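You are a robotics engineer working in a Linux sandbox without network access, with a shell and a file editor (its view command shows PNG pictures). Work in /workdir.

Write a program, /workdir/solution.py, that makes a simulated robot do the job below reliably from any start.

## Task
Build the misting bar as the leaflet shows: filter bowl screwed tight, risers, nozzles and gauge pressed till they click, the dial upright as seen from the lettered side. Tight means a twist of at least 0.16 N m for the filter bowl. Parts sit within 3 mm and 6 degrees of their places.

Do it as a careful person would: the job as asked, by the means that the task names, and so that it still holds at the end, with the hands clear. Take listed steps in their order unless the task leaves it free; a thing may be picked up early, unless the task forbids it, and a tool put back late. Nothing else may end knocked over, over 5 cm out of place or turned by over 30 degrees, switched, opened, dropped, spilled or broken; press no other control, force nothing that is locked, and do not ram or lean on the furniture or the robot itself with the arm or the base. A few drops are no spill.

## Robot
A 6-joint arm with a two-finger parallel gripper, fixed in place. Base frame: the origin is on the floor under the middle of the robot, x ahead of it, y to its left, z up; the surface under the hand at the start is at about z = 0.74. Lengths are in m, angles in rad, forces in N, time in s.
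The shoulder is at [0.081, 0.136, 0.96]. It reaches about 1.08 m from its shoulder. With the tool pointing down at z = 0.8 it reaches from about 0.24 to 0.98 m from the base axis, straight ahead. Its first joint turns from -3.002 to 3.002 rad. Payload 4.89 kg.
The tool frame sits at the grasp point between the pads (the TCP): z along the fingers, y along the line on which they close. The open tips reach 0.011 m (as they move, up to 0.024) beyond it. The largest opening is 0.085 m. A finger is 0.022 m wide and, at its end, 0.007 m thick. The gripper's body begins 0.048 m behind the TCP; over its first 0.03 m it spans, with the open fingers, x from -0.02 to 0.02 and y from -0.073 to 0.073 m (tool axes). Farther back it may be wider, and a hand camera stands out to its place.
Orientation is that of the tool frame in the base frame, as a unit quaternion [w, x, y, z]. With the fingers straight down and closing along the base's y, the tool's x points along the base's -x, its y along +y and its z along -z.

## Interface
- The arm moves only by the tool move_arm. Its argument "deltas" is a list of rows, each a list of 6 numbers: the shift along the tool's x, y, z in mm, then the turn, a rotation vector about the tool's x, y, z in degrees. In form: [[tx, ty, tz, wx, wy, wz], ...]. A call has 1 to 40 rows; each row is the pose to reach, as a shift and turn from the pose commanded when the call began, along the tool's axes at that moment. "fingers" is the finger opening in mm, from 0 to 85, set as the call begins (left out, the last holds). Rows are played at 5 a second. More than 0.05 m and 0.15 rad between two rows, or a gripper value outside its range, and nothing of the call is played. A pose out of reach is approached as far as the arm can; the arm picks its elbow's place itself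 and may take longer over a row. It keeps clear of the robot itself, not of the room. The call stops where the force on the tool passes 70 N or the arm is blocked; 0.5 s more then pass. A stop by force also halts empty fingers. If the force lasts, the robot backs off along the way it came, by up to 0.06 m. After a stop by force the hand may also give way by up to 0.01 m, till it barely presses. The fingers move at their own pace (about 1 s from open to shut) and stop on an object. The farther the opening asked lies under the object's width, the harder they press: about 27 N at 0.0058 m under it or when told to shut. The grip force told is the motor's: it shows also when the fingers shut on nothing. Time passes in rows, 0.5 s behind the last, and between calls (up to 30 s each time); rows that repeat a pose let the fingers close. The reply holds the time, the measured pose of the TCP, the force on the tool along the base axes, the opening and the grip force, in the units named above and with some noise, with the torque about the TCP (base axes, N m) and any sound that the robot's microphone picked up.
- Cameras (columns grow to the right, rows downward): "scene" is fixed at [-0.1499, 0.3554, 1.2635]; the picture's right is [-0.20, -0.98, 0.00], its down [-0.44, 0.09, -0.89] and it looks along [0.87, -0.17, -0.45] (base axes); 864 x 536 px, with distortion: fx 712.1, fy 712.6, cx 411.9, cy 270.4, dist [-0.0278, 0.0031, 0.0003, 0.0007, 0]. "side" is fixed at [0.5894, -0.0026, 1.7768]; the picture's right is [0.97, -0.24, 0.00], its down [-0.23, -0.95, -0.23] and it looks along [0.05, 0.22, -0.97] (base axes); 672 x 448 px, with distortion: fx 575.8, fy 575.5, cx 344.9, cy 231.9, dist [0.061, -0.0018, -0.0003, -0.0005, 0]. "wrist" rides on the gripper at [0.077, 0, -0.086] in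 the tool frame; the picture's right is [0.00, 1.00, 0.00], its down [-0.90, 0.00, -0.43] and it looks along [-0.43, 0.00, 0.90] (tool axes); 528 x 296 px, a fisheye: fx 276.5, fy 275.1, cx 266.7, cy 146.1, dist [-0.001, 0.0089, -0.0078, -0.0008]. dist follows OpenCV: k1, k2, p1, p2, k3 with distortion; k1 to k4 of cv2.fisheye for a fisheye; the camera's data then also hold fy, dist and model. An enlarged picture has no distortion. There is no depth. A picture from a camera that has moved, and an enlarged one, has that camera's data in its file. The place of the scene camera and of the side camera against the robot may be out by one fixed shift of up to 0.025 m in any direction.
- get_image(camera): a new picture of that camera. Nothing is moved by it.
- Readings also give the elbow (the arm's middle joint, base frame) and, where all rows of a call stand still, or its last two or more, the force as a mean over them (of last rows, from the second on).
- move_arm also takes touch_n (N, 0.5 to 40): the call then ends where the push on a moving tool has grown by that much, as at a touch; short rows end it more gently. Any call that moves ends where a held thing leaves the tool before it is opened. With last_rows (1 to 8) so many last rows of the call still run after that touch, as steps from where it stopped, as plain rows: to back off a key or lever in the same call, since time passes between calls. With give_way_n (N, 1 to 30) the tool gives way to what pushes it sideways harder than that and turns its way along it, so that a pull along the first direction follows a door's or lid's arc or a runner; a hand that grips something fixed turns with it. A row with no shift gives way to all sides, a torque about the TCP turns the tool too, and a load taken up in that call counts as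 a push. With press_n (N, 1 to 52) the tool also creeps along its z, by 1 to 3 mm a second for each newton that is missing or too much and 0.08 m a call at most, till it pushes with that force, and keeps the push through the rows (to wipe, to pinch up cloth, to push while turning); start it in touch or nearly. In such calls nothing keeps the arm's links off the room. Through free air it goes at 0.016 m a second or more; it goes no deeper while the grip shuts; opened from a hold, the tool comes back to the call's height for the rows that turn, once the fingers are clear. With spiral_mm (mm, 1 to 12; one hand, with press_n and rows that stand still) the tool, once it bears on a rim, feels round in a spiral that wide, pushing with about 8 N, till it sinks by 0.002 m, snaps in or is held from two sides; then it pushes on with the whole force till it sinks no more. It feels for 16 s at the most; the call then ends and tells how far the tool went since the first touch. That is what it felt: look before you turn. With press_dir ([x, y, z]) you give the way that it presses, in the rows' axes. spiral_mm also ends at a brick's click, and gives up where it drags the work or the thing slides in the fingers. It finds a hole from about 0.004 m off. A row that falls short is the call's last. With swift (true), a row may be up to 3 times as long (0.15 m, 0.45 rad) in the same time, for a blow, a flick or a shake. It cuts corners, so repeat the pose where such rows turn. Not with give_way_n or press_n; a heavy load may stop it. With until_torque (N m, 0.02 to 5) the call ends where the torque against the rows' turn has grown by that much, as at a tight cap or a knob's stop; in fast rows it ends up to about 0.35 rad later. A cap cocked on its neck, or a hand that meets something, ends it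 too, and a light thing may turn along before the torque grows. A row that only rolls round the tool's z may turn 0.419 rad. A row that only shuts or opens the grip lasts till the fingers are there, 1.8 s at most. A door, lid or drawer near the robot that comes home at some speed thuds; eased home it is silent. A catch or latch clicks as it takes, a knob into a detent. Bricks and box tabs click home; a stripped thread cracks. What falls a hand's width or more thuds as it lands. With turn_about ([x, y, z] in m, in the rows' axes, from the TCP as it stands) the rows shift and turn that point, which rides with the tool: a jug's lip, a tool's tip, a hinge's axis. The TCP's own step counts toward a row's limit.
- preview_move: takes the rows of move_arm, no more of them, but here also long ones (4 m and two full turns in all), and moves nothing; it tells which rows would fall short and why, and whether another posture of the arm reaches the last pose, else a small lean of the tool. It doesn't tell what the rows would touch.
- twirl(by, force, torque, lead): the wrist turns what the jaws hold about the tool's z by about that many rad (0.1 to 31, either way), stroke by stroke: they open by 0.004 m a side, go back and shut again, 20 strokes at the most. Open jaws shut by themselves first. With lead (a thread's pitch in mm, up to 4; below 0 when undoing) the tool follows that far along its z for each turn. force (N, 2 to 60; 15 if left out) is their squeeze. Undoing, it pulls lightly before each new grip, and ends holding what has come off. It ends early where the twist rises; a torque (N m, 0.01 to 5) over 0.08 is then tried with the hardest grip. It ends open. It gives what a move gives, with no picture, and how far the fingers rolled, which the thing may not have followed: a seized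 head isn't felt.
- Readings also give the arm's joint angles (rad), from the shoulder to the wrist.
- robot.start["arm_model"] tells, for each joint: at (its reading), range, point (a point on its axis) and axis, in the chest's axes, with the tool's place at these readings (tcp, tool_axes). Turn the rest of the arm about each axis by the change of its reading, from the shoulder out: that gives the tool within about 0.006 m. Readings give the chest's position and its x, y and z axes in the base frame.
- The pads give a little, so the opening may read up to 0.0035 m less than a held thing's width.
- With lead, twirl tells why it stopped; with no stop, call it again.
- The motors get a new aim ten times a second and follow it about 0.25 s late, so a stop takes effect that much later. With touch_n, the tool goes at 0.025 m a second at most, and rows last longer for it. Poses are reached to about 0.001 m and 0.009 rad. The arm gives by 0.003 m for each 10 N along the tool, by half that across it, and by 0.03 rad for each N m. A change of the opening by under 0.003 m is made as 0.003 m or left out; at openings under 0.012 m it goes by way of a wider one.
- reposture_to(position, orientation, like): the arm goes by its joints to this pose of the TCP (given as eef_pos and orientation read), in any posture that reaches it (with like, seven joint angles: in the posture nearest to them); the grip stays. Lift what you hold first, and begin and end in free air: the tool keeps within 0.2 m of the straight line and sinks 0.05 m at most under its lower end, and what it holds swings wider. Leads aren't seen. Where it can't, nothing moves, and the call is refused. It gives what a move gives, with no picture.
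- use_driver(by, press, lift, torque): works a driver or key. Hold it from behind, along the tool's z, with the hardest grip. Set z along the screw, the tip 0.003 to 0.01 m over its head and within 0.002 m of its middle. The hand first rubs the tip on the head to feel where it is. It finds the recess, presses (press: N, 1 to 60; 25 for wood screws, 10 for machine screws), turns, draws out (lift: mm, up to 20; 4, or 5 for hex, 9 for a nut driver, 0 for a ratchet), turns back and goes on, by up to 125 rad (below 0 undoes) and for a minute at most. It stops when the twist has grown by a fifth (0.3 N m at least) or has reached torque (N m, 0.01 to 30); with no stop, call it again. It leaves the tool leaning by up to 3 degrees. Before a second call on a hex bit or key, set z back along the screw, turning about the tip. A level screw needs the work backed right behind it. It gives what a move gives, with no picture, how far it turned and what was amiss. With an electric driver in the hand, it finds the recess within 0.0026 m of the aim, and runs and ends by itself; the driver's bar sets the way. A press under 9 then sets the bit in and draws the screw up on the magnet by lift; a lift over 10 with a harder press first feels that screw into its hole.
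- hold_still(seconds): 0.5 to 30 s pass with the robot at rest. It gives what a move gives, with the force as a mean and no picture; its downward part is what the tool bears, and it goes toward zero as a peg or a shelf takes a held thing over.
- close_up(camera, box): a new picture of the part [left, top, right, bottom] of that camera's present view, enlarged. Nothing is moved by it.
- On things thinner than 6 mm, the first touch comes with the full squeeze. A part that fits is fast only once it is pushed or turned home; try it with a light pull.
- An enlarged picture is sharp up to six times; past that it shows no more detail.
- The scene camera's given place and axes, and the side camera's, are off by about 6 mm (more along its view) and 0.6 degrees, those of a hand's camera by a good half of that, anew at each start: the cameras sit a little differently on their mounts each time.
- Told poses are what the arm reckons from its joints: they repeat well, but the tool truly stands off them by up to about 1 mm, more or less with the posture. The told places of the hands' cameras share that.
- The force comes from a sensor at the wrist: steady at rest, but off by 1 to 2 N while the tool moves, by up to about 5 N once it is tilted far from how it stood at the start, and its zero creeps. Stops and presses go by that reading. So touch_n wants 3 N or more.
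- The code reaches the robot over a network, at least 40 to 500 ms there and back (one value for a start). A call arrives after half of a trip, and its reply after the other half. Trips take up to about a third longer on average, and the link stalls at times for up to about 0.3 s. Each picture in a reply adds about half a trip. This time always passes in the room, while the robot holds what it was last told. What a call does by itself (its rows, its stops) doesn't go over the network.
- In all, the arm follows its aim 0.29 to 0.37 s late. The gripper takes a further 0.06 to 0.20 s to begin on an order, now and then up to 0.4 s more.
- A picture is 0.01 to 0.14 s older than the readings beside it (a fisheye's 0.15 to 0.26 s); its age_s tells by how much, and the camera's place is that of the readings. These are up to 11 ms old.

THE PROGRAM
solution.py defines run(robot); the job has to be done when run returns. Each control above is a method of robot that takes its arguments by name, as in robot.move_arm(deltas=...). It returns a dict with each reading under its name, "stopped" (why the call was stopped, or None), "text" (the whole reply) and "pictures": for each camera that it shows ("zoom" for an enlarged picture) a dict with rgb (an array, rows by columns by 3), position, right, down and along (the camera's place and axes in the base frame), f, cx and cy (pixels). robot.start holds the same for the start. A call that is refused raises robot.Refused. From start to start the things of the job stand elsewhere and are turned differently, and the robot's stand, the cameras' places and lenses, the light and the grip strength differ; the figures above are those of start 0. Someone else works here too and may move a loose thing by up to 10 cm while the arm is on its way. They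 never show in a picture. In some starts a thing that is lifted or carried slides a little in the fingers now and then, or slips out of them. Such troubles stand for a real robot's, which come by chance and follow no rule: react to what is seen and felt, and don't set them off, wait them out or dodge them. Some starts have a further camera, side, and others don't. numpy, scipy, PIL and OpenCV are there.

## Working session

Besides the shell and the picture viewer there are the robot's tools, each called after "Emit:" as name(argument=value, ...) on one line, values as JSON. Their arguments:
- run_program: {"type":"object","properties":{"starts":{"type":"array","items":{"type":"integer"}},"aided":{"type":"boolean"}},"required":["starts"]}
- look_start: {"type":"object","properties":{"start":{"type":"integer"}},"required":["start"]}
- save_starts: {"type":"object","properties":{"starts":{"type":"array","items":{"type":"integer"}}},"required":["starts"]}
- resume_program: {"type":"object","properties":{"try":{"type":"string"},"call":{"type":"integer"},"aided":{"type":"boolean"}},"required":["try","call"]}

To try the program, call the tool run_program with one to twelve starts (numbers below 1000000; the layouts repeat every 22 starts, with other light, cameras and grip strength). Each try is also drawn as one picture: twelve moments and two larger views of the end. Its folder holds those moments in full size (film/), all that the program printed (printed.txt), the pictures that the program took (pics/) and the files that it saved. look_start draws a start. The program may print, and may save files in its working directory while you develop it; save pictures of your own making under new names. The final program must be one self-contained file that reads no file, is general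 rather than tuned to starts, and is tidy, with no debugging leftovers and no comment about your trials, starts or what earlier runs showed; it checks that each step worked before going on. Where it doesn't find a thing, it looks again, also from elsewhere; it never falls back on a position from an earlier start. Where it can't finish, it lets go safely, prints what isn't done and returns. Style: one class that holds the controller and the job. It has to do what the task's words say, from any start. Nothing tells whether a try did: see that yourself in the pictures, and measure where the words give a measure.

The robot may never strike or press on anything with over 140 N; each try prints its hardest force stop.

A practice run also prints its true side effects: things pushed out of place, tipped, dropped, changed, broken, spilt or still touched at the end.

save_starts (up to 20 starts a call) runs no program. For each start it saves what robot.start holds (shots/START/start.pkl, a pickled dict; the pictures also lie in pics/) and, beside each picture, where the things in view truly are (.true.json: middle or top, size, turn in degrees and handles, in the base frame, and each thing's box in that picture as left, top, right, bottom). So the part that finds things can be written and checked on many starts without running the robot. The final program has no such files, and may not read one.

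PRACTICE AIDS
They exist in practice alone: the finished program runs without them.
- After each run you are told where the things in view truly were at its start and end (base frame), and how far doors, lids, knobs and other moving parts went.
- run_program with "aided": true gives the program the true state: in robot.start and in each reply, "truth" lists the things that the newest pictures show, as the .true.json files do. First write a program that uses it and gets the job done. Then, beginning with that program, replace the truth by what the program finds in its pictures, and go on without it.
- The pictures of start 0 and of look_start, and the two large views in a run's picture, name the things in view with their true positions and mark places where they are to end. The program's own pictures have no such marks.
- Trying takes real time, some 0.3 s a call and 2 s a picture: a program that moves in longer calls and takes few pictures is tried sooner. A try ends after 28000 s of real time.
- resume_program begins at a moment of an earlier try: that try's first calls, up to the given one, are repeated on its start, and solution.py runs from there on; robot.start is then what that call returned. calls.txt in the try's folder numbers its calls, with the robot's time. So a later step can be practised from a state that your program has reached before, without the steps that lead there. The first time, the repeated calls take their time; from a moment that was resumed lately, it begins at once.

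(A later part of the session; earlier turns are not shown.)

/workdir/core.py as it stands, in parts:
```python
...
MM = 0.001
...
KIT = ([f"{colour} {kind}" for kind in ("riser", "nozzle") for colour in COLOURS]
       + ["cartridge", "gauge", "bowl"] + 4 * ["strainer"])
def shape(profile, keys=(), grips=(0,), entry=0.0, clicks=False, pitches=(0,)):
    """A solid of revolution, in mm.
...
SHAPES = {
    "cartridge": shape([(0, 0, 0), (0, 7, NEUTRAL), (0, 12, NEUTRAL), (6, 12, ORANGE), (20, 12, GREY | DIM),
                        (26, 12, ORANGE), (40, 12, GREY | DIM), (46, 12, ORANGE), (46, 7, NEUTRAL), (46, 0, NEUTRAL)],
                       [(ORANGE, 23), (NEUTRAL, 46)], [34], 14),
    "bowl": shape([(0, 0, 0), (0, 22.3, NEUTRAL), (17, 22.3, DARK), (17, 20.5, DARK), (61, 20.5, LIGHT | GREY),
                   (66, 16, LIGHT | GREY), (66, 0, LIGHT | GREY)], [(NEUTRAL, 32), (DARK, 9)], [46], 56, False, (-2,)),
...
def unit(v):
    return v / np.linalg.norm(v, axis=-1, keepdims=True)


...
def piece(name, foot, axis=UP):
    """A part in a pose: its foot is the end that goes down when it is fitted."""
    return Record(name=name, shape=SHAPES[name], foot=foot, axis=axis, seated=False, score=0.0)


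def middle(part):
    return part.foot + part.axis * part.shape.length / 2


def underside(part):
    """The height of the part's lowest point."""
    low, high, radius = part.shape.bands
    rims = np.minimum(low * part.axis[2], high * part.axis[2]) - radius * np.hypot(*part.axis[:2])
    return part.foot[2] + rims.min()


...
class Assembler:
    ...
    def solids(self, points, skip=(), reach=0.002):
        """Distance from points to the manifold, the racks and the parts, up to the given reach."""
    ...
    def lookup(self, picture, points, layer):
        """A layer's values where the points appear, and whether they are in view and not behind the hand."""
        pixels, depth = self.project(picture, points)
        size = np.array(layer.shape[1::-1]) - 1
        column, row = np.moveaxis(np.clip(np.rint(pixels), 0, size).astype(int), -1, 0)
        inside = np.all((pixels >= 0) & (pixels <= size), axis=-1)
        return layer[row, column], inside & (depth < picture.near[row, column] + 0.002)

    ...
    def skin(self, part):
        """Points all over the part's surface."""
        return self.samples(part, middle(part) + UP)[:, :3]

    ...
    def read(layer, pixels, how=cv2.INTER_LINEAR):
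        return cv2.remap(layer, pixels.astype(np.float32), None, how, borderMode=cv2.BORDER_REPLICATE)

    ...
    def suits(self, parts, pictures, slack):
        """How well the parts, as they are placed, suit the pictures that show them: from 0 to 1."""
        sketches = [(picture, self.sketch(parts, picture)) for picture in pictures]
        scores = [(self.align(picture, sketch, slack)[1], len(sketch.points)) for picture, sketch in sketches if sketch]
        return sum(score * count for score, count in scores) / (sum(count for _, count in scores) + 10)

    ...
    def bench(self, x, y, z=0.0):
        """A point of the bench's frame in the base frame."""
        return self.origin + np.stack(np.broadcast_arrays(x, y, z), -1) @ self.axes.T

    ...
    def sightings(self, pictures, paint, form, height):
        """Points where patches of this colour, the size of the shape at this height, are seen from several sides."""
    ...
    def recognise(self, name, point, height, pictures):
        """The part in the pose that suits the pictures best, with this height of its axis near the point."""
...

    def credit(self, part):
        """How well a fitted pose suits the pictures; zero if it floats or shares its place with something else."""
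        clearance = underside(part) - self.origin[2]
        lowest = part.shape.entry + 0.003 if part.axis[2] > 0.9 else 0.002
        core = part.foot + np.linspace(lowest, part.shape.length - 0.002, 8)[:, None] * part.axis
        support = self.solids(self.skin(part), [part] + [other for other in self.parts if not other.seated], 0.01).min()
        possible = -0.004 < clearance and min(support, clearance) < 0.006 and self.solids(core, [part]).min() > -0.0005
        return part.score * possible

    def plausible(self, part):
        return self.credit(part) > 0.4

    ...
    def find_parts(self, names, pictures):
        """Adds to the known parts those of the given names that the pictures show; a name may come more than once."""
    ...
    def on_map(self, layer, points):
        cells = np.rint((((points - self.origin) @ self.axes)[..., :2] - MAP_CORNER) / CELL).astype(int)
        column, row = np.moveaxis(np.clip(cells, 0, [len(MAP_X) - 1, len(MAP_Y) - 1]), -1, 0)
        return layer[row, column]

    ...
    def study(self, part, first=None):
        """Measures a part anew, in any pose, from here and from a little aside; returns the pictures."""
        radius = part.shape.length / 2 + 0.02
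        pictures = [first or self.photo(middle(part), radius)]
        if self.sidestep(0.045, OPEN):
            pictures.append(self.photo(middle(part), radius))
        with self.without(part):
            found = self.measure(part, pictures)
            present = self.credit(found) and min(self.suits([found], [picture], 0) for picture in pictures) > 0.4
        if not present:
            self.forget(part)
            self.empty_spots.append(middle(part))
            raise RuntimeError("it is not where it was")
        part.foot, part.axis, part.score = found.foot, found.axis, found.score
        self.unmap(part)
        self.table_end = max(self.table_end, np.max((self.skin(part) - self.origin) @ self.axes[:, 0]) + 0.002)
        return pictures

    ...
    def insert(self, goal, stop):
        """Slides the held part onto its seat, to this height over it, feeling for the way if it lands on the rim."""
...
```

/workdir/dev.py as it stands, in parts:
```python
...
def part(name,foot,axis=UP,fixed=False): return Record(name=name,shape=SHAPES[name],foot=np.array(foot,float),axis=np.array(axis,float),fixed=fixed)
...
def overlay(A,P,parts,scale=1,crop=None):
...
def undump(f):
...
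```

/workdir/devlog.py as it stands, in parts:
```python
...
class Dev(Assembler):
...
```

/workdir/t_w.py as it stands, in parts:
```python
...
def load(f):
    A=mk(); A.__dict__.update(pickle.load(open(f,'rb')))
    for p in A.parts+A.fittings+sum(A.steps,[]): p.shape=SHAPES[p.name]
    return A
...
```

```bash
cd /workdir && cat dev.py devlog.py t_det.py sm.sh mk.sh; for d in runs/057*; do echo == $d; grep -i -E "SURVEY|bowl" $d/log.txt | cut -c1-260 | head -30; done
```

```text
from core import *
import data, json, time, copy
from mont import mont
def mk(start=None):
    import pickle
    start=start or pickle.load(open('/workdir/shots/3/start.pkl','rb'))
    return Assembler(Record(start=start))
def part(name,foot,axis=UP,fixed=False): return Record(name=name,shape=SHAPES[name],foot=np.array(foot,float),axis=np.array(axis,float),fixed=fixed)
def pic(A,c,wood=None):
    P=A.develop(c,wood); P.rgb=c['rgb']
    if 'w' in c: A.width,A.p,A.R=c['w'],c['p'],c['R']; A.mask_hand(P)
    return P
def loadpng(path):
    c=json.load(open(path[:-4]+'.json')); c['rgb']=cv2.imread(path)[...,::-1].copy(); return c
def overlay(A,P,parts,scale=1,crop=None):
    im=cv2.resize((255*(P.rgb[...,::-1]/255.)**0.8).astype(np.uint8),None,fx=scale,fy=scale,interpolation=cv2.INTER_CUBIC)
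    im[cv2.resize(np.isfinite(P.near).astype(np.uint8),im.shape[1::-1])>0,0]=140
    for p in parts:
        k=A.sketch([p],P)
        for u in (k.pixels if k else []): cv2.circle(im,tuple(np.rint(((u+0.5)*scale-0.5)*16).astype(int).tolist()),18,(255,0,255),-1,cv2.LINE_AA,4)
    if crop:
        p=parts[0]; u=(A.project(P,p.foot+p.axis*p.shape.length/2)[0]*scale)
        im=cv2.getRectSubPix(im,(crop,crop),(float(u[0]),float(u[1])))
    return im
def truth_part(t):
    n=t['name'].replace('mist ','').replace('nozzle strainer','strainer').replace('filter ','').replace('pressure ','')
    if n not in SHAPES: return None
    y,ti=np.radians([t['yaw'],t['tilt']]); a=np.sin(ti)*heading(y)+np.cos(ti)*UP
    return part(n,np.array(t['centre'])-a*SHAPES[n].length/2,a)
def manifold(A):
    W=lambda *v: A.origin+A.axes@np.array(v)
    return [part('port',W(x,0,BAR_TOP),fixed=True) for x in PORTS]+[part('spigot',W(SPIGOT,0,BAR_TOP),fixed=True)]

def residuals(A,p,pics,reach=0.0012):
    """signed outward offsets (mm) of edges, per contour: list of (h,r,kind,mean dh, mean dr)"""
    out={}
    for P in pics:
        k=A.sketch([p],P)
        if not k: continue
        found,w=A.edges(P,k,0,reach); o=k.points-p.foot; h=o@p.axis; rad=o-h[:,None]*p.axis; r=np.linalg.norm(rad,axis=1)
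        e=dot(found-k.pixels,k.normal)*k.scale
        jh=dot(A.project(P,k.points+1e-4*p.axis)[0]-k.pixels,k.normal)*k.scale/1e-4; jr=dot(A.project(P,k.points+1e-4*unit(rad))[0]-k.pixels,k.normal)*k.scale/1e-4
        for i in range(len(h)):
            if w[i]<0.5: continue
            d=np.hypot(p.shape.h-h[i],p.shape.r-r[i]); key=('rim',int(d.argmin())) if d.min()<1e-5 else ('side',int(np.searchsorted(p.shape.h,h[i])))
            out.setdefault(key,[]).append((jh[i],jr[i],e[i]*1e3))
    return out
def report(shape,outs):
    keys=sorted({k for o in outs for k in o})
    for k in keys:
        v=np.array([x for o in outs for x in o.get(k,[])]); w=np.ones(len(v))
        for _ in range(8):
            x=np.linalg.solve(v[:,:2].T*w@v[:,:2]+0.3*np.eye(2),v[:,:2].T@(w*v[:,2])); w=1/(1+((v[:,2]-v[:,:2]@x)/0.25)**2)
        print('  ',k,round(shape.h[k[1]]*1e3,1),round(shape.r[k[1]]*1e3,1),'n',len(v),'dh,dr',np.round(x,2),'w',round(w.mean(),2))
def showclasses(P):
    im=np.full(P.classes.shape+(3,),(90,0,90),np.uint8)
    for bit,c in ((DIM,(0,70,110)),(WOOD,(120,170,200)),(GREY,(130,130,130)),(LIGHT,(255,255,255)),(DARK,(0,0,0)),(ORANGE,(0,128,255)),(RED,(0,0,255)),(GREEN,(0,200,0)),(BLUE,(255,0,0)),(YELLOW,(0,255,255))):
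        im[P.classes&bit>0]=c
    return im
def scene(i):
    import pickle
    f=data.surveys()[i]; d=data.load(f); A=mk(d['start']); A.mount,o,ax=pickle.load(open('/workdir/reg.pkl','rb'))[f]; A.place_manifold(o,ax)
    A.wood=pic(A,d['pics'][1]).wood; P=[pic(A,c,A.wood) for c in d['pics'] if c['tag']=='survey']
    return A,P,d
def undump(f):
    import pickle
    d=pickle.load(open(f,'rb')); A=mk(); A.__dict__.update(d['state']); pics=[]
    for p in A.parts+A.fittings+[d['part'],d['before']]: p.shape=SHAPES[p.name]
    keep=A.p,A.R,A.width
    for P in d['pics']:
        Q=A.develop(dict(rgb=P.rgb,position=P.position,right=P.axes[0],down=P.axes[1],along=P.axes[2],f=P.f,cx=P.centre[0],cy=P.centre[1]),A.wood)
        Q.hand=getattr(P,'hand',keep); A.p,A.R,A.width=Q.hand; A.mask_hand(Q); Q.rgb=P.rgb; pics.append(Q)
    A.p,A.R,A.width=keep
    T=[q for q in map(truth_part,d['truth']) if q and q.name==d['part'].name]
    tr=min(T,key=lambda q:np.linalg.norm(middle(q)-middle(d['before'])),default=None)
    return A,pics,d['part'],d['before'],tr
from core import *
import core, pickle, time, json, os, functools, traceback
from dev import truth_part, overlay
LOG=None
np.set_printoptions(suppress=True,linewidth=200)
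def log(*a):
    print(*a,file=LOG,flush=True)
class Proxy:
    def __init__(s,robot,n=0): s.r=robot; s.start=robot.start; s.n=n; s.Refused=robot.Refused; s.truth=[]; s.A=None; s.last=None; s.clock=0; s.pn=0
    def __getattr__(s,name):
        f=getattr(s.r,name)
        def call(**kw):
            try: rep=f(**kw)
            except s.Refused as e:
                log('REFUSED',name,e); raise
            s.n+=1; s.clock=rep.get('clock',s.clock)
            if rep.get('truth'): s.truth=rep['truth']
            if name=='close_up': s.last=rep['pictures']['zoom']; s.pn+=1
            if name=='move_arm':
                o={k:(np.round(v,2).tolist() if k=='press_dir' else round(float(v),2)) for k,v in kw.items() if k not in('deltas','press_dir')}
                A=s.A; P=(np.array(rep['eef_pos'])-A.origin)@A.axes*1e3
                extra={k:v for k,v in rep.items() if k not in('stopped','text','clock','eef_pos','orientation','force','torque','gripper_width','gripper_force','joint angles','elbow','chest position','chest axes','truth','pictures','mean force') and not k.startswith(('joints allow','stopped in'))}
                log(f"      #{s.n} t{s.clock:.0f} n{len(kw['deltas'])}",o or '',np.round(P,1),'F',np.round(rep['force'],1),'Tz',round(rep['torque'][2],2),'w',round(rep['gripper_width']*1e3,1),(rep['stopped'] or '').replace('stopped in row','STOP').replace('the force on the tool changed by as much as was asked','touch').split('; the comm')[0],extra or '')
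            return rep
        return call
class Dev(Assembler):
    def B(s,p): return np.round((p-s.origin)@s.axes*1e3,1)
    def desc(s,p): return f"{p.name} foot{s.B(p.foot)} ax{np.round(p.axis@s.axes,2)} sc{p.score:.2f}"
    def vs(s,p):
        T=[q for q in map(truth_part,s.robot.truth) if q and q.name==p.name]
        if not T: return ''
        q=min(T,key=lambda q:np.linalg.norm(middle(q)-middle(p)))
        return f"err{np.round((middle(p)-middle(q))@s.axes*1e3,1)} {np.degrees(np.arccos(np.clip(p.axis@q.axis,-1,1))):.0f}d"
    def photo(s,*a):
        P=super().photo(*a); P.rgb=s.robot.last['rgb']; P.n=s.robot.n; P.hand=(s.p,s.R,s.width); s.pics=s.pics[-3:]+[P]; return P
    def draw(s,tag,part,pics):
        for P in pics:
            try: cv2.imwrite(f'ov/{P.n:04d}_{tag}.jpg',overlay(s,P,[part]),[1,85])
            except Exception as e: log('draw',e)
    def dump(s,tag,**kw):
        st={k:v for k,v in s.__dict__.items() if k not in('robot','pics','reply','distances','clutter','rng')}
        pics=[Record(**{**P.__dict__,'blurred':{},'tones':None,'classes':None,'near':None}) for P in kw.pop('pics')]
        pickle.dump(dict(state=st,pics=pics,truth=s.robot.truth,**kw),open(f'ov/{s.robot.n:04d}_{tag}.pkl','wb'))
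    def study(s,part,*a,**k):
        before=piece(part.name,part.foot,part.axis); n=s.robot.n
        try: return super().study(part,*a,**k)
        finally:
            pics=[P for P in s.pics if P.n>n]; log('   study',s.desc(part),s.vs(part)); s.draw('study',part,pics)
            if s.keep: s.dump('study',pics=pics,part=part,before=before)
    def check_grip(s,*a,**k):
        part=s.held; before=piece(part.name,part.foot,part.axis); g=s.grip; f0=g.foot
        P,seen=super().check_grip(*a,**k)
        log('   grip',s.desc(part),'was',s.vs(before),'moved',np.round((s.grip.foot-f0)*1e3,1),'phi',round(np.degrees(np.arctan2(g.axis[0],-g.axis[2])),1),s.vs(part),f'| still {P.still.score:.2f} best {P.best.score:.2f}',s.vs(P.best)); s.draw('grip',seen,[P])
        if s.keep: s.dump('grip',pics=[P],part=part,before=before)
        return P,seen
    def plan(s,part,goal,*a,**k):
        t=time.process_time(); r=super().plan(part,goal,*a,**k)
        if r is None: log(f'   plan None {time.process_time()-t:.1f}s'); return r
        ax=part.axis@r.R
        log(f"   plan merit {r.merit:.2f} phi {np.degrees(np.arctan2(ax[0],-ax[2])):.0f} tilt {np.degrees(np.arccos(-r.R[2,2])):.0f} open {r.opening*1e3:.0f}",'' if r.goal is goal else 'VIA '+s.desc(r.goal),f'{time.process_time()-t:.1f}s'); return r
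    def dial_error(s,*a):
        e=super().dial_error(*a); log('   dial',round(np.degrees(e),1)); return e
    def checkpoint(s):
        st={k:v for k,v in s.__dict__.items() if k not in('robot','pics')}
        pickle.dump(st,open(f'ck_{s.robot.n}.pkl','wb')); log(f'CHECKPOINT {s.robot.n}')
    def install(s,goal):
        if s.only is not None and s.count>=s.only: raise KeyboardInterrupt
        s.count+=1; s.checkpoint(); log('INSTALL',s.desc(goal)); t=s.robot.clock
        r=super().install(goal); log(f'DONE {goal.name} {s.robot.clock-t:.0f}s'); return r
    def survey(s):
        if s.parts: return
        try: super().survey()
        except Exception: log(traceback.format_exc()); raise
        log('SURVEY',np.round(s.origin,4),np.round(s.mount*1e3,1),len(s.parts),'racks',len(s.racks))
        for p in s.parts: log('   ',s.desc(p))
    def build(s):
        try: return super().build()
        except Exception: log(traceback.format_exc()); raise
    def remeasure(s):
        b=s.bar; t=s.robot.clock; super().remeasure(); T=[q for q in s.robot.truth if 'manifold' in q['name']]
        log('REMEASURE',np.round((s.bar.origin-b.origin)@b.axes*1e3,1),round(np.degrees(np.arcsin(s.bar.axes[:,0]@b.axes[:,1])),2),'truth',T and (np.round((np.array(T[0]['centre'])-s.bar.origin)@b.axes*1e3,1)[:2],T[0]['yaw'],round(np.degrees(np.arctan2(s.bar.axes[1,0],s.bar.axes[0,0])),2)),round(s.robot.clock-t))
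    def register(s,*a,**k):
        r=super().register(*a,**k)
        if s.keep and s.distances is not None and a[0]: s.dump('register',pics=a[0],part=s.fittings[0],before=s.fittings[0])
        log('   register',round(r,2)); return r
    def travel(s,goal,width):
        w=s.width if s.held else width; g=s.clearance(goal[None],w,[s.held])[0]; c=s.clearance(np.array([s.q,goal]),max(w,s.width))
        if g<0.0008 or abs(w-s.width)>0.003 and c.min()<0.003: log('   CRAMPED',round(g*1e3,1),np.round(c*1e3,1),round(s.width*1e3),round(w*1e3))
        return super().travel(goal,width)
    hide=()
    def find_parts(s,names,pics):
        if s.distances is None:
            if s.keep: s.dump('survey',pics=pics,part=s.fittings[0],before=s.fittings[0],clutter=s.clutter)
            names=list(names)
            for n in s.hide: names.remove(n)
        return super().find_parts(names,pics)
    def block(s,cells):
        log('   BLOCK',int(cells.sum()),s.distances is not None and int((s.distances<0).sum())); return super().block(cells)
    def twist(s,p):
        r=super().twist(p); log('      twist',round(r,2)); return r
def traced(name):
    f=getattr(Dev,name)
    @functools.wraps(f)
    def g(s,*a,**k):
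        log('  >',name)
        try: return f(s,*a,**k)
        except RuntimeError as e:
            log('  !',name,e); raise
    setattr(Dev,name,g)
for n in 'locate pick clasp release bring insert secure grip_to_turn roll_free touch_down clear_around push set_dial tighten lay_down set_aside back_off take_stock captive'.split():
    if hasattr(Dev,n): traced(n)
def run(robot,ck=None,only=None,keep=False):
    global LOG
    LOG=open('log.txt','w'); os.makedirs('ov',exist_ok=True); t=time.time()
    R=Proxy(robot,int(ck.split('_')[-1][:-4]) if ck else 0)
    if ck:
        A=Dev.__new__(Dev); A.__dict__.update(pickle.load(open(ck,'rb'))); A.robot=R
        for p in A.parts+A.fittings: p.shape=SHAPES[p.name]
        A.note(robot.start)
    else: A=Dev(R)
    R.A=A; A.pics=[]; A.only=only; A.count=0; A.keep=keep
    try: A.work() if hasattr(A,'work') else A.build()
    except KeyboardInterrupt: A.checkpoint()
    except Exception: log(traceback.format_exc()); print(traceback.format_exc()[-600:])
    print(f'calls {R.n} pics {R.pn} clock {R.clock:.0f} real {time.time()-t:.0f} cpu {time.process_time():.0f}')
class Dropper(Dev):
    rng=None; due=False; share=0.35
    def install(s,goal):
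        if s.rng is None: s.rng=np.random.default_rng(int(abs(s.origin[0])*1e6))
        s.due=s.rng.random()<(0.3 if 'nozzle' in goal.name or 'riser' in goal.name or 'strainer' in goal.name else 0.5)*s.share/0.35
        return super().install(goal)
    def follow(s,path,**o):
        if s.held and s.due and len(path)>40:
            s.due=False; k=int(len(path)*s.rng.uniform(0.1,0.85)); name=s.held.name
            super().follow(path[:k+2]); log('DROP',s.desc(s.held)); print('DROP',name)
            super().follow(path[k:k+25],fingers=s.width/MM+12); s.wait(2); s.wait(fingers=0)
        return super().follow(path,**o)
    def build(s):
        for k,step in enumerate(s.steps):
            for j,goal in enumerate(step):
                if k>3 and s.undone([s.steps[k-1][j]]) or k==1 and s.undone(s.steps[0]) or not s.undone([goal]): continue
                s.install(goal)
                if s.undone([goal]): log('FAILED',goal.name); print('FAILED',goal.name)
def run_drops(robot,**k):
    global Dev
    Dev,old=Dropper,Dev
    try: run(robot,**k)
    finally: Dev=old
from dev import *
import sys,pickle
ims=[]
for i in map(int,sys.argv[1:]):
    A,P,d=scene(i); t=time.time(); A.find_racks(P); A.find_clutter(P); A.find_parts(KIT,P); t1=time.time(); A.map_obstacles(P)
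    print(i,'racks',len(A.racks),round(A.table_end,3),round(A.table_front,3),round(t1-t),round(time.time()-t1),len(A.parts))
    T=[p for p in map(truth_part,d['truth']) if p]; out=[]
    for p in A.parts:
        tr=min([q for q in T if q.name==p.name],key=lambda q:np.linalg.norm(middle(q)-middle(p)),default=None)
        e=np.linalg.norm(middle(tr)-middle(p))*1e3 if tr else 999; an=np.degrees(np.arccos(np.clip(tr.axis@p.axis,-1,1))) if tr else 0
        if e>3.5 or an>8 or p.score<0.6: out.append(f'{p.name} {p.score:.2f} {e:.1f}mm {an:.0f}d;')
    print('   ',*out)
    H=((A.distances<0)*np.arange(1,len(A.distances)+1)[:,None,None]).max(0)
    im=cv2.resize(cv2.applyColorMap((H*5).astype(np.uint8),cv2.COLORMAP_JET),None,fx=2,fy=2,interpolation=cv2.INTER_NEAREST)
    for p in A.parts:
        u=[tuple(np.rint((((x-A.origin)@A.axes)[:2]-MAP_CORNER)/CELL).astype(int).tolist()) for x in (p.foot,p.foot+p.axis*p.shape.length)]
        cv2.line(im,u[0],u[1],(255,255,255),int(p.shape.radius*2/CELL))
    cv2.imwrite(f'pics/h{i}.png',im[::-1])
    A.robot=None; pickle.dump(A,open(f'/tmp/A{i}.pkl','wb'))
#!/bin/bash
# sm.sh rundirs : troubles only
for r in "$@"; do echo "== $r"; python3 - "$r" <<'P'
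import sys,re
L=open(f'/workdir/runs/{sys.argv[1]}/log.txt').read().split('\n'); out=[]; last=''; n=''
for l in L:
    m=re.match(r' +#(\d+)',l)
    if m: n=m[1]
    if l.startswith('SURVEY'): out.append('S'+l.split(']')[-1])
    elif l.startswith('DROP'): out.append('\n  DROP#'+n+re.sub(' +',' ',l[4:l.index('ax[')]))
    elif 'CRAMPED' in l: out.append('<C#'+n+re.sub(' +',' ',l[10:])+'>')
    elif 'BLOCK' in l and 'False' not in l: out.append('<B#'+n+l[8:]+'>')
    elif l.startswith('FAILED'): out.append('**FAILED**')
    elif l.startswith('REMEAS'): out.append('<R>')
    elif l.startswith('REMEAS'): out.append('<R'+re.sub(' +',' ',l[9:]).replace('array','').replace('np.float64','')+'>')
    elif l.startswith('DONE'): w=l.split(); out.append((w[1][0] if len(w)>3 else '')+w[-2][:3]+w[-1][:-1])
    elif l.startswith('  ! '):
        t=l.split(' ',4)[4]
        if t!=last: out.append(f'[#{n} {t}]')
        last=t; continue
    elif re.match(r'  > (roll_free|touch_down|clear_around|push|captive|set_aside)',l): out.append(f'<{l[4:]}#{n}>')
    elif ' grip ' in l and not re.search(r'moved \[ ?-?0\. +-?0\. +-?0\.\]',l): out.append(f'<slid#{n} '+re.sub(' +',' ',l[l.index('was'):l.index('|')])+'>')
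    elif ' grip ' in l and (m:=re.search(r'was err\[([^\]]*)',l)) and max(abs(float(v)) for v in m[1].split())>3: out.append(f'<off#{n} {m[1]}>')
    elif 'Error' in l or 'REFUSED' in l: out.append(l[:150])
    elif 'thud' in l or 'crack' in l or '70 N' in l or 'blocked' in l: out.append(f'<#{n} '+re.sub(' +',' ',l[l.index(' w '):])[:70]+'>')
    last=''
print(*out)
P
done
#!/bin/bash
# mk.sh final | dev
cd /workdir
if [ "$1" = final ]; then grep -v '# DEV' core.py > solution.py; python3 -m py_compile solution.py && md5sum solution.py
else printf '%s\n' "import sys; sys.path.insert(0,'/workdir')" "import devlog" "def run(robot): devlog.run(robot,keep=True)" > solution.py; fi
== runs/057_start3007
SURVEY [0.5728 0.5312 0.7389] [-2.6  1.2 -2.  -1.4  5.6  2.4] 15 racks 2
    bowl foot[285.4  74.   18.7] ax[ 0.65  0.76 -0.  ] sc0.41
== runs/057_start3011
SURVEY [0.482  0.6815 0.7388] [-1.3 -1.4  6.6  0.5  2.5 -1.2] 15 racks 2
    bowl foot[128.4 112.4  23.2] ax[ 0.89 -0.46  0.01] sc0.68
== runs/057_start3016
SURVEY [ 0.6793 -0.2304  0.739 ] [-3.9 -0.6 -3.   1.5 -1.2  4.5] 15 racks 2
    bowl foot[ 329.8 -125.6   21.1] ax[-0.97  0.25 -0.01] sc0.67
== runs/057_start3017
SURVEY [ 0.3873 -0.5034  0.739 ] [ 2.6 -0.2 -1.9  0.4  1.   1.9] 15 racks 2
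    bowl foot[247.9 -91.3  20.7] ax[ 0.02 -1.   -0.  ] sc0.66
== runs/057_start3018
SURVEY [0.4311 0.7286 0.7397] [ 1.9  0.8  1.6 -1.2 -4.  -0. ] 15 racks 2
    bowl foot[151.1 122.6  21.1] ax[0.99 0.16 0.  ] sc0.77
== runs/057_start3019
SURVEY [0.4823 0.729  0.7384] [ 2.6 -0.8 -1.6  5.5 -6.7  1. ] 15 racks 2
    bowl foot[242.6  -3.5  22.5] ax[0.98 0.19 0.01] sc0.80
== runs/057_start3029
SURVEY [0.5729 0.5295 0.7388] [  0.6  -4.  -14.2  -1.7  -3.9  -3.5] 15 racks 2
    bowl foot[322.2 120.1  19.9] ax[-0.59 -0.8  -0.01] sc0.65
== runs/057_start3051
SURVEY [0.5744 0.5278 0.7396] [ 2.7 -0.   4.3  1.1  0.2 -1.8] 15 racks 2
    bowl foot[321.5 120.5  20.9] ax[-0.59 -0.81 -0.02] sc0.68
```

```bash
cd /workdir && export OMP_NUM_THREADS=1 && ls runs/057_start3007/ov && cat > t_sv.py <<'E'
from dev import *
import sys,glob,pickle
def loadsv(run):
    f=glob.glob(f'runs/{run}/ov/*_survey.pkl')[0]
    A,pics,_,_,_=undump(f); d=pickle.load(open(f,'rb')); A.clutter=d['clutter']; A.distances=None
    return A,pics,d
if __name__=='__main__':
    A,P,d=loadsv(sys.argv[1]); name=sys.argv[2]
    for paint,h in SHAPES[name].keys:
        for pt in A.sightings(P,paint,SHAPES[name],h*MM):
            loc=(pt-A.origin)@A.axes*1e3
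            ok=A.solids(pt)>0.001 and not A.on_map(A.clutter,pt)
            if not ok: print(paint,loc.round(),'skip',A.solids(pt),A.on_map(A.clutter,pt)); continue
            p=A.recognise(name,pt,h*MM,P)
            print(paint,loc.round(),((p.foot-A.origin)@A.axes*1e3).round(),(p.axis@A.axes).round(2),round(p.score,2),round(A.credit(p),2))
E
python3 t_sv.py 057_start3007 bowl
```

```text
0033_survey.pkl
14 [-77. 108.  46.] [-78. 111.  18.] [ 0.05 -0.05  1.  ] 0.1 0.0
14 [ 302. -116.   24.] [ 304. -112.    2.] [ 0.01 -0.05  1.  ] 0.3 0.3
14 [ 145. -233.   22.] [ 127. -218.   14.] [ 0.51 -0.58  0.64] 0.06 0.06
14 [306.  97.  18.] [285.  74.  19.] [ 0.65  0.76 -0.02] 0.42 0.42
14 [-396.  -96.    2.] [-405.  -97.    2.] [0.02 0.04 1.  ] 0.17 0.17
14 [-415. -155.   48.] [-419. -154.    4.] [-0.02  0.01  1.  ] 0.15 0.15
8 [-34. 180.  24.] skip 0.002 True
8 [164. 185.  28.] skip 0.002 True
8 [ 303. -117.    2.] [ 304. -112.    2.] [ 0.   -0.05  1.  ] 0.3 0.3
8 [-588.  207.   32.] skip 0.002 True
8 [164. 201.  58.] skip 0.002 True
8 [324. 124.  20.] [333. 132.  21.] [-0.64 -0.77 -0.01] 0.38 0.38
8 [115. 179.  36.] skip 0.002 True
8 [116. 191.  14.] skip 0.002 True
8 [160. 201.   2.] skip 0.002 True
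8 [157. 210.  46.] skip 0.002 True
8 [-564.  194.   64.] skip 0.002 True
8 [-571.  192.   34.] skip 0.002 True
8 [160. 222.  30.] skip 0.002 True
8 [-181.  251.  134.] [-181.  256.  125.] [ 0.05 -0.09  0.99] 0.14 0.0
8 [-112.  416.    2.] [-119.  405.   50.] [ 0.88  0.15 -0.45] 0.21 0.21
8 [  40. -280.    2.] skip 0.002 True
8 [-75. 302. 156.] skip 0.002 True
```

```bash
cd /workdir && export OMP_NUM_THREADS=1 && cat > t_sv2.py <<'E'
from t_sv import *
A,P,d=loadsv('057_start3007')
ax=A.axes@unit(np.array([-0.59,-0.8,-0.02])); p=piece('bowl',A.bench(0.322,0.120,0.0205),ax)
pics=[q for q in P if A.lookup(q,middle(p),q.near)[1]]
print(len(P),len(pics),[round(A.suits([p],[q],0.004),2) for q in pics])
p.score=A.fit([p],pics,[0.005]*3+[0.15]*3,0.004); print(p.score,A.credit(p),(p.foot-A.origin)@A.axes*1e3,p.axis@A.axes)
print([round(A.suits([p],[q],0.0),2) for q in pics])
ims=[overlay(A,q,[p],2,300) for q in pics]
cv2.imwrite('pics/m.png',np.hstack(ims))
E
python3 t_sv2.py
```

```text
12 5 [np.float64(0.64), np.float64(0.63), np.float64(0.64), np.float64(0.65), np.float64(0.68)]
0.6745589569054451 0.0 [323.07072972 120.71981873  17.60270152] [-0.59511257 -0.80339094  0.02010055]
[np.float64(0.63), np.float64(0.63), np.float64(0.64), np.float64(0.64), np.float64(0.69)]
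```

View /workdir/pics/m.png

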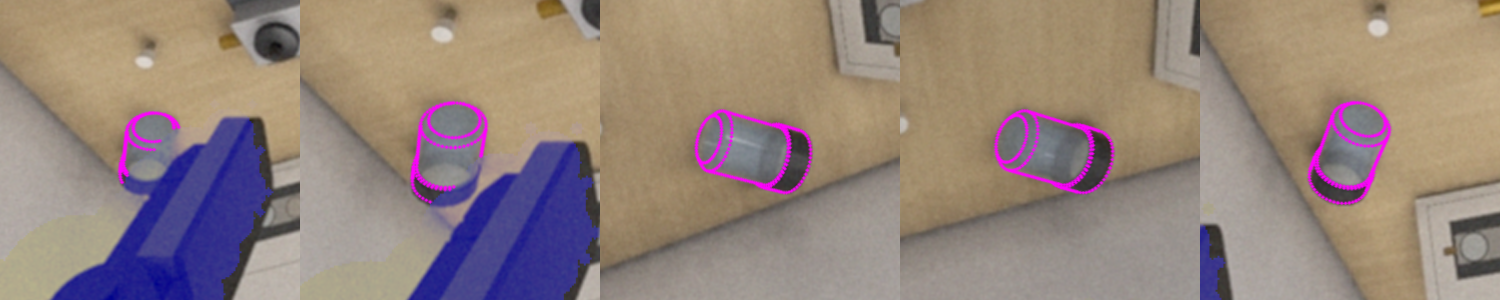

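```bash
cd /workdir && export OMP_NUM_THREADS=1 && cat > t_us.py <<'E'
from core import *
import glob,re
rows=[]
for f in sorted(glob.glob('runs/0[3-5]*/log.txt')):
    L=open(f).read().split('\n')
    for i,l in enumerate(L):
        if l.startswith('SURVEY'):
            for m in L[i+1:i+16]:
                g=re.match(r' +([a-z ]+) foot\[([^\]]*)\] ax\[([^\]]*)\] sc([\d.]+)',m)
                if not g: break
                p=piece(g[1],np.array(g[2].split(),float)*MM,unit(np.array(g[3].split(),float)))
                if 'riser' in g[1] and p.axis[2]>0.9: u=p.foot[2]-0.009
                else: u=underside(p)
                rows.append((g[1].split()[-1],u*1e3,p.foot[0]*1e3,float(g[4]),f))
for k in sorted({r[0] for r in rows}):
    v=np.array([r[1] for r in rows if r[0]==k]); s=np.array([r[3] for r in rows if r[0]==k])
    print(k,len(v),np.percentile(v,[0,2,10,50,90,98,100]).round(1),np.percentile(s,[0,2,10,50]).round(2))
for r in rows:
    if r[1]<-3 or r[3]<0.5: print(r)
E
python3 t_us.py
```

```text
bowl 34 [-3.6 -3.6 -2.9 -1.4  0.2  1.   1.2] [0.4  0.41 0.6  0.68]
cartridge 34 [-1.5 -1.2 -1.  -0.2  1.1  1.4  1.7] [0.62 0.62 0.67 0.74]
gauge 34 [-1.7 -1.6 -1.4 -0.9 -0.1  0.3  0.4] [0.73 0.74 0.77 0.85]
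nozzle 136 [-3.7 -3.2 -2.6 -1.5 -0.4  0.2  1.1] [0.67 0.73 0.77 0.84]
riser 136 [-1.9  0.   0.6  1.3  2.8  3.9  5. ] [0.66 0.71 0.78 0.88]
strainer 136 [-1.7 -1.4 -0.9 -0.   0.6  1.3  7.5] [0.64 0.68 0.71 0.77]
('nozzle', np.float64(-3.056007963788106), np.float64(-268.3), 0.77, 'runs/030_start304/log.txt')
('nozzle', np.float64(-3.669886619211601), np.float64(-333.80000000000007), 0.67, 'runs/030_start306/log.txt')
('nozzle', np.float64(-3.386487495646956), np.float64(-216.8), 0.8, 'runs/030_start308/log.txt')
('nozzle', np.float64(-3.273597386102351), np.float64(-261.4), 0.9, 'runs/043_start1201/log.txt')
('bowl', np.float64(-2.0267637290750895), np.float64(276.0), 0.49, 'runs/043_start1311/log.txt')
('bowl', np.float64(-3.279461037627766), np.float64(286.50000000000006), 0.63, 'runs/043_start1385/log.txt')
('nozzle', np.float64(-3.113111017723085), np.float64(-232.5), 0.8, 'runs/045_start2006/log.txt')
('bowl', np.float64(-3.599999999999999), np.float64(152.1), 0.73, 'runs/045_start2006/log.txt')
('bowl', np.float64(-1.4215132294728567), np.float64(288.5), 0.4, 'runs/055_start3007/log.txt')
('bowl', np.float64(-3.599999999999999), np.float64(285.4), 0.41, 'runs/057_start3007/log.txt')
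```

```bash
cd /workdir && export OMP_NUM_THREADS=1 && cat ed.py && python3 - <<'E'
s=open('core.py').read()
a=s.index('    def credit(self, part):'); b=s.index('    def plausible(self, part):')
s=s[:a]+'''    def footing(self, part):
        """One for a pose that can be, less as it sinks into the table, zero if it floats or lies in something else."""
        clearance = underside(part) - self.origin[2]
        lowest = part.shape.entry + 0.003 if part.axis[2] > 0.9 else 0.002
        core = part.foot + np.linspace(lowest, part.shape.length - 0.002, 8)[:, None] * part.axis
        support = self.solids(self.skin(part), [part] + [other for other in self.parts if not other.seated], 0.01).min()
        possible = min(support, clearance) < 0.006 and self.solids(core, [part]).min() > -0.0005
        return possible * np.clip((clearance + 0.012) / 0.008, 0, 1)

    def credit(self, part):
        return part.score * self.footing(part)

'''+s[b:]
old="present = self.credit(found) and min(self.suits([found], [picture], 0) for picture in pictures) > 0.4"
assert old in s
s=s.replace(old,"present = self.footing(found) > 0.9 and min(self.suits([found], [view], 0) for view in pictures) > 0.4")
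open('core.py','w').write(s)
E
awk 'length>120' core.py; python3 t_sv.py 057_start3007 bowl | grep -v skip
cat > t_sv3.py <<'E'
from t_sv import *
for run in sys.argv[1:]:
    A,P,d=loadsv(run); t=time.time(); A.find_parts(KIT,P)
    print(run,len(A.parts),round(time.time()-t),' '.join(f'{p.name[:1]}{p.name.split()[-1][:3]}:{p.score:.2f}/{(underside(p)-A.origin[2])*1e3:.0f}' for p in A.parts))
E
(python3 t_sv3.py 057_start3007 057_start3011 057_start3016 057_start3017 > /tmp/a.txt &  python3 t_sv3.py 057_start3018 057_start3019 057_start3029 057_start3051 > /tmp/b.txt; wait); cat /tmp/a.txt /tmp/b.txt
```

```text
class Ed:
    def __init__(s,f='/workdir/core.py'): s.f=f; s.s=open(f).read()
    def rep(s,old,new,n=1):
        assert s.s.count(old)==n,(s.s.count(old),old)
        s.s=s.s.replace(old,new)
    def block(s,start,end,new):
        a=s.s.index(start); b=s.s.index(end,a) if end else len(s.s); s.s=s.s[:a]+new+s.s[b:]
    def save(s): open(s.f,'w').write(s.s)
14 [-77. 108.  46.] [-78. 111.  18.] [ 0.05 -0.05  1.  ] 0.1 0.0
14 [ 302. -116.   24.] [ 304. -112.    2.] [ 0.01 -0.05  1.  ] 0.3 0.3
14 [ 145. -233.   22.] [ 127. -218.   14.] [ 0.51 -0.58  0.64] 0.06 0.06
14 [306.  97.  18.] [323. 121.  18.] [-0.6  -0.8   0.02] 0.67 0.62
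14 [-396.  -96.    2.] [-405.  -97.    2.] [0.02 0.04 1.  ] 0.17 0.17
14 [-415. -155.   48.] [-419. -154.    4.] [-0.02  0.01  1.  ] 0.15 0.15
8 [ 303. -117.    2.] [ 304. -112.    2.] [ 0.   -0.05  1.  ] 0.3 0.3
8 [324. 124.  20.] [333. 132.  21.] [-0.64 -0.77 -0.01] 0.38 0.38
8 [-181.  251.  134.] [-181.  256.  125.] [ 0.05 -0.09  0.99] 0.14 0.0
8 [-112.  416.    2.] [-119.  405.   50.] [ 0.88  0.15 -0.45] 0.21 0.21
057_start3007 15 37 bris:0.86/10 rris:0.76/13 gris:0.88/12 yris:0.87/10 bnoz:0.79/-2 rnoz:0.73/-2 gnoz:0.75/-0 ynoz:0.88/-2 ccar:0.71/-1 ggau:0.85/-2 bbow:0.67/-5 sstr:0.72/-1 sstr:0.72/-1 sstr:0.71/-0 sstr:0.70/-0
057_start3011 15 67 bris:0.90/10 rris:0.81/10 gris:0.92/10 yris:0.90/11 bnoz:0.78/-1 rnoz:0.81/-1 gnoz:0.89/-1 ynoz:0.90/-0 ccar:0.62/2 ggau:0.88/0 bbow:0.68/1 sstr:0.76/0 sstr:0.72/1 sstr:0.70/0 sstr:0.70/1
057_start3016 15 41 bris:0.92/10 rris:0.89/12 gris:0.93/11 yris:0.95/11 bnoz:0.79/-1 rnoz:0.84/-2 gnoz:0.86/-1 ynoz:0.91/-2 ccar:0.74/-0 ggau:0.89/-0 bbow:0.67/-1 sstr:0.83/0 sstr:0.78/-1 sstr:0.78/-1 sstr:0.77/0
057_start3017 15 25 bris:0.92/10 rris:0.78/10 gris:0.85/10 yris:0.93/11 bnoz:0.81/-2 rnoz:0.83/-1 gnoz:0.86/-2 ynoz:0.94/-2 ccar:0.74/0 ggau:0.86/-1 bbow:0.66/-2 sstr:0.80/0 sstr:0.80/-1 sstr:0.78/-1 sstr:0.75/-0
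057_start3018 15 30 bris:0.89/10 rris:0.83/10 gris:0.90/9 yris:0.92/10 bnoz:0.84/-2 rnoz:0.84/-0 gnoz:0.91/-1 ynoz:0.92/-2 ccar:0.78/-0 ggau:0.87/-1 bbow:0.77/-1 sstr:0.81/-0 sstr:0.80/-0 sstr:0.79/-1 sstr:0.77/-0
057_start3019 15 27 bris:0.89/10 rris:0.80/10 gris:0.90/10 yris:0.91/11 bnoz:0.82/0 rnoz:0.84/-1 gnoz:0.89/1 ynoz:0.91/-0 ccar:0.75/1 ggau:0.90/-1 bbow:0.81/0 sstr:0.81/0 sstr:0.80/1 sstr:0.80/0 sstr:0.79/0
057_start3029 15 36 bris:0.91/10 rris:0.77/10 gris:0.95/10 yris:0.95/11 bnoz:0.84/-2 rnoz:0.80/-1 gnoz:0.87/-0 ynoz:0.93/-0 ccar:0.80/-1 ggau:0.89/-0 bbow:0.66/-3 sstr:0.78/0 sstr:0.77/-0 sstr:0.76/-1 sstr:0.74/-0
057_start3051 15 33 bris:0.95/9 rris:0.79/8 gris:0.89/10 yris:0.96/10 bnoz:0.82/-2 rnoz:0.78/-2 gnoz:0.82/-2 ynoz:0.90/-2 ccar:0.81/-1 ggau:0.87/-1 bbow:0.68/-2 sstr:0.78/0 sstr:0.78/0 sstr:0.77/-0 sstr:0.72/-1
```

```bash
cd /workdir && cp core.py core_v12.py && cat > solution.py <<'E'
import sys; sys.path.insert(0,'/workdir')
import devlog
def run(robot):
    devlog.Dev.hide=('bowl','gauge','green riser','red nozzle','strainer')
    devlog.run(robot,keep=True)
E
```

```text
(no output)
```

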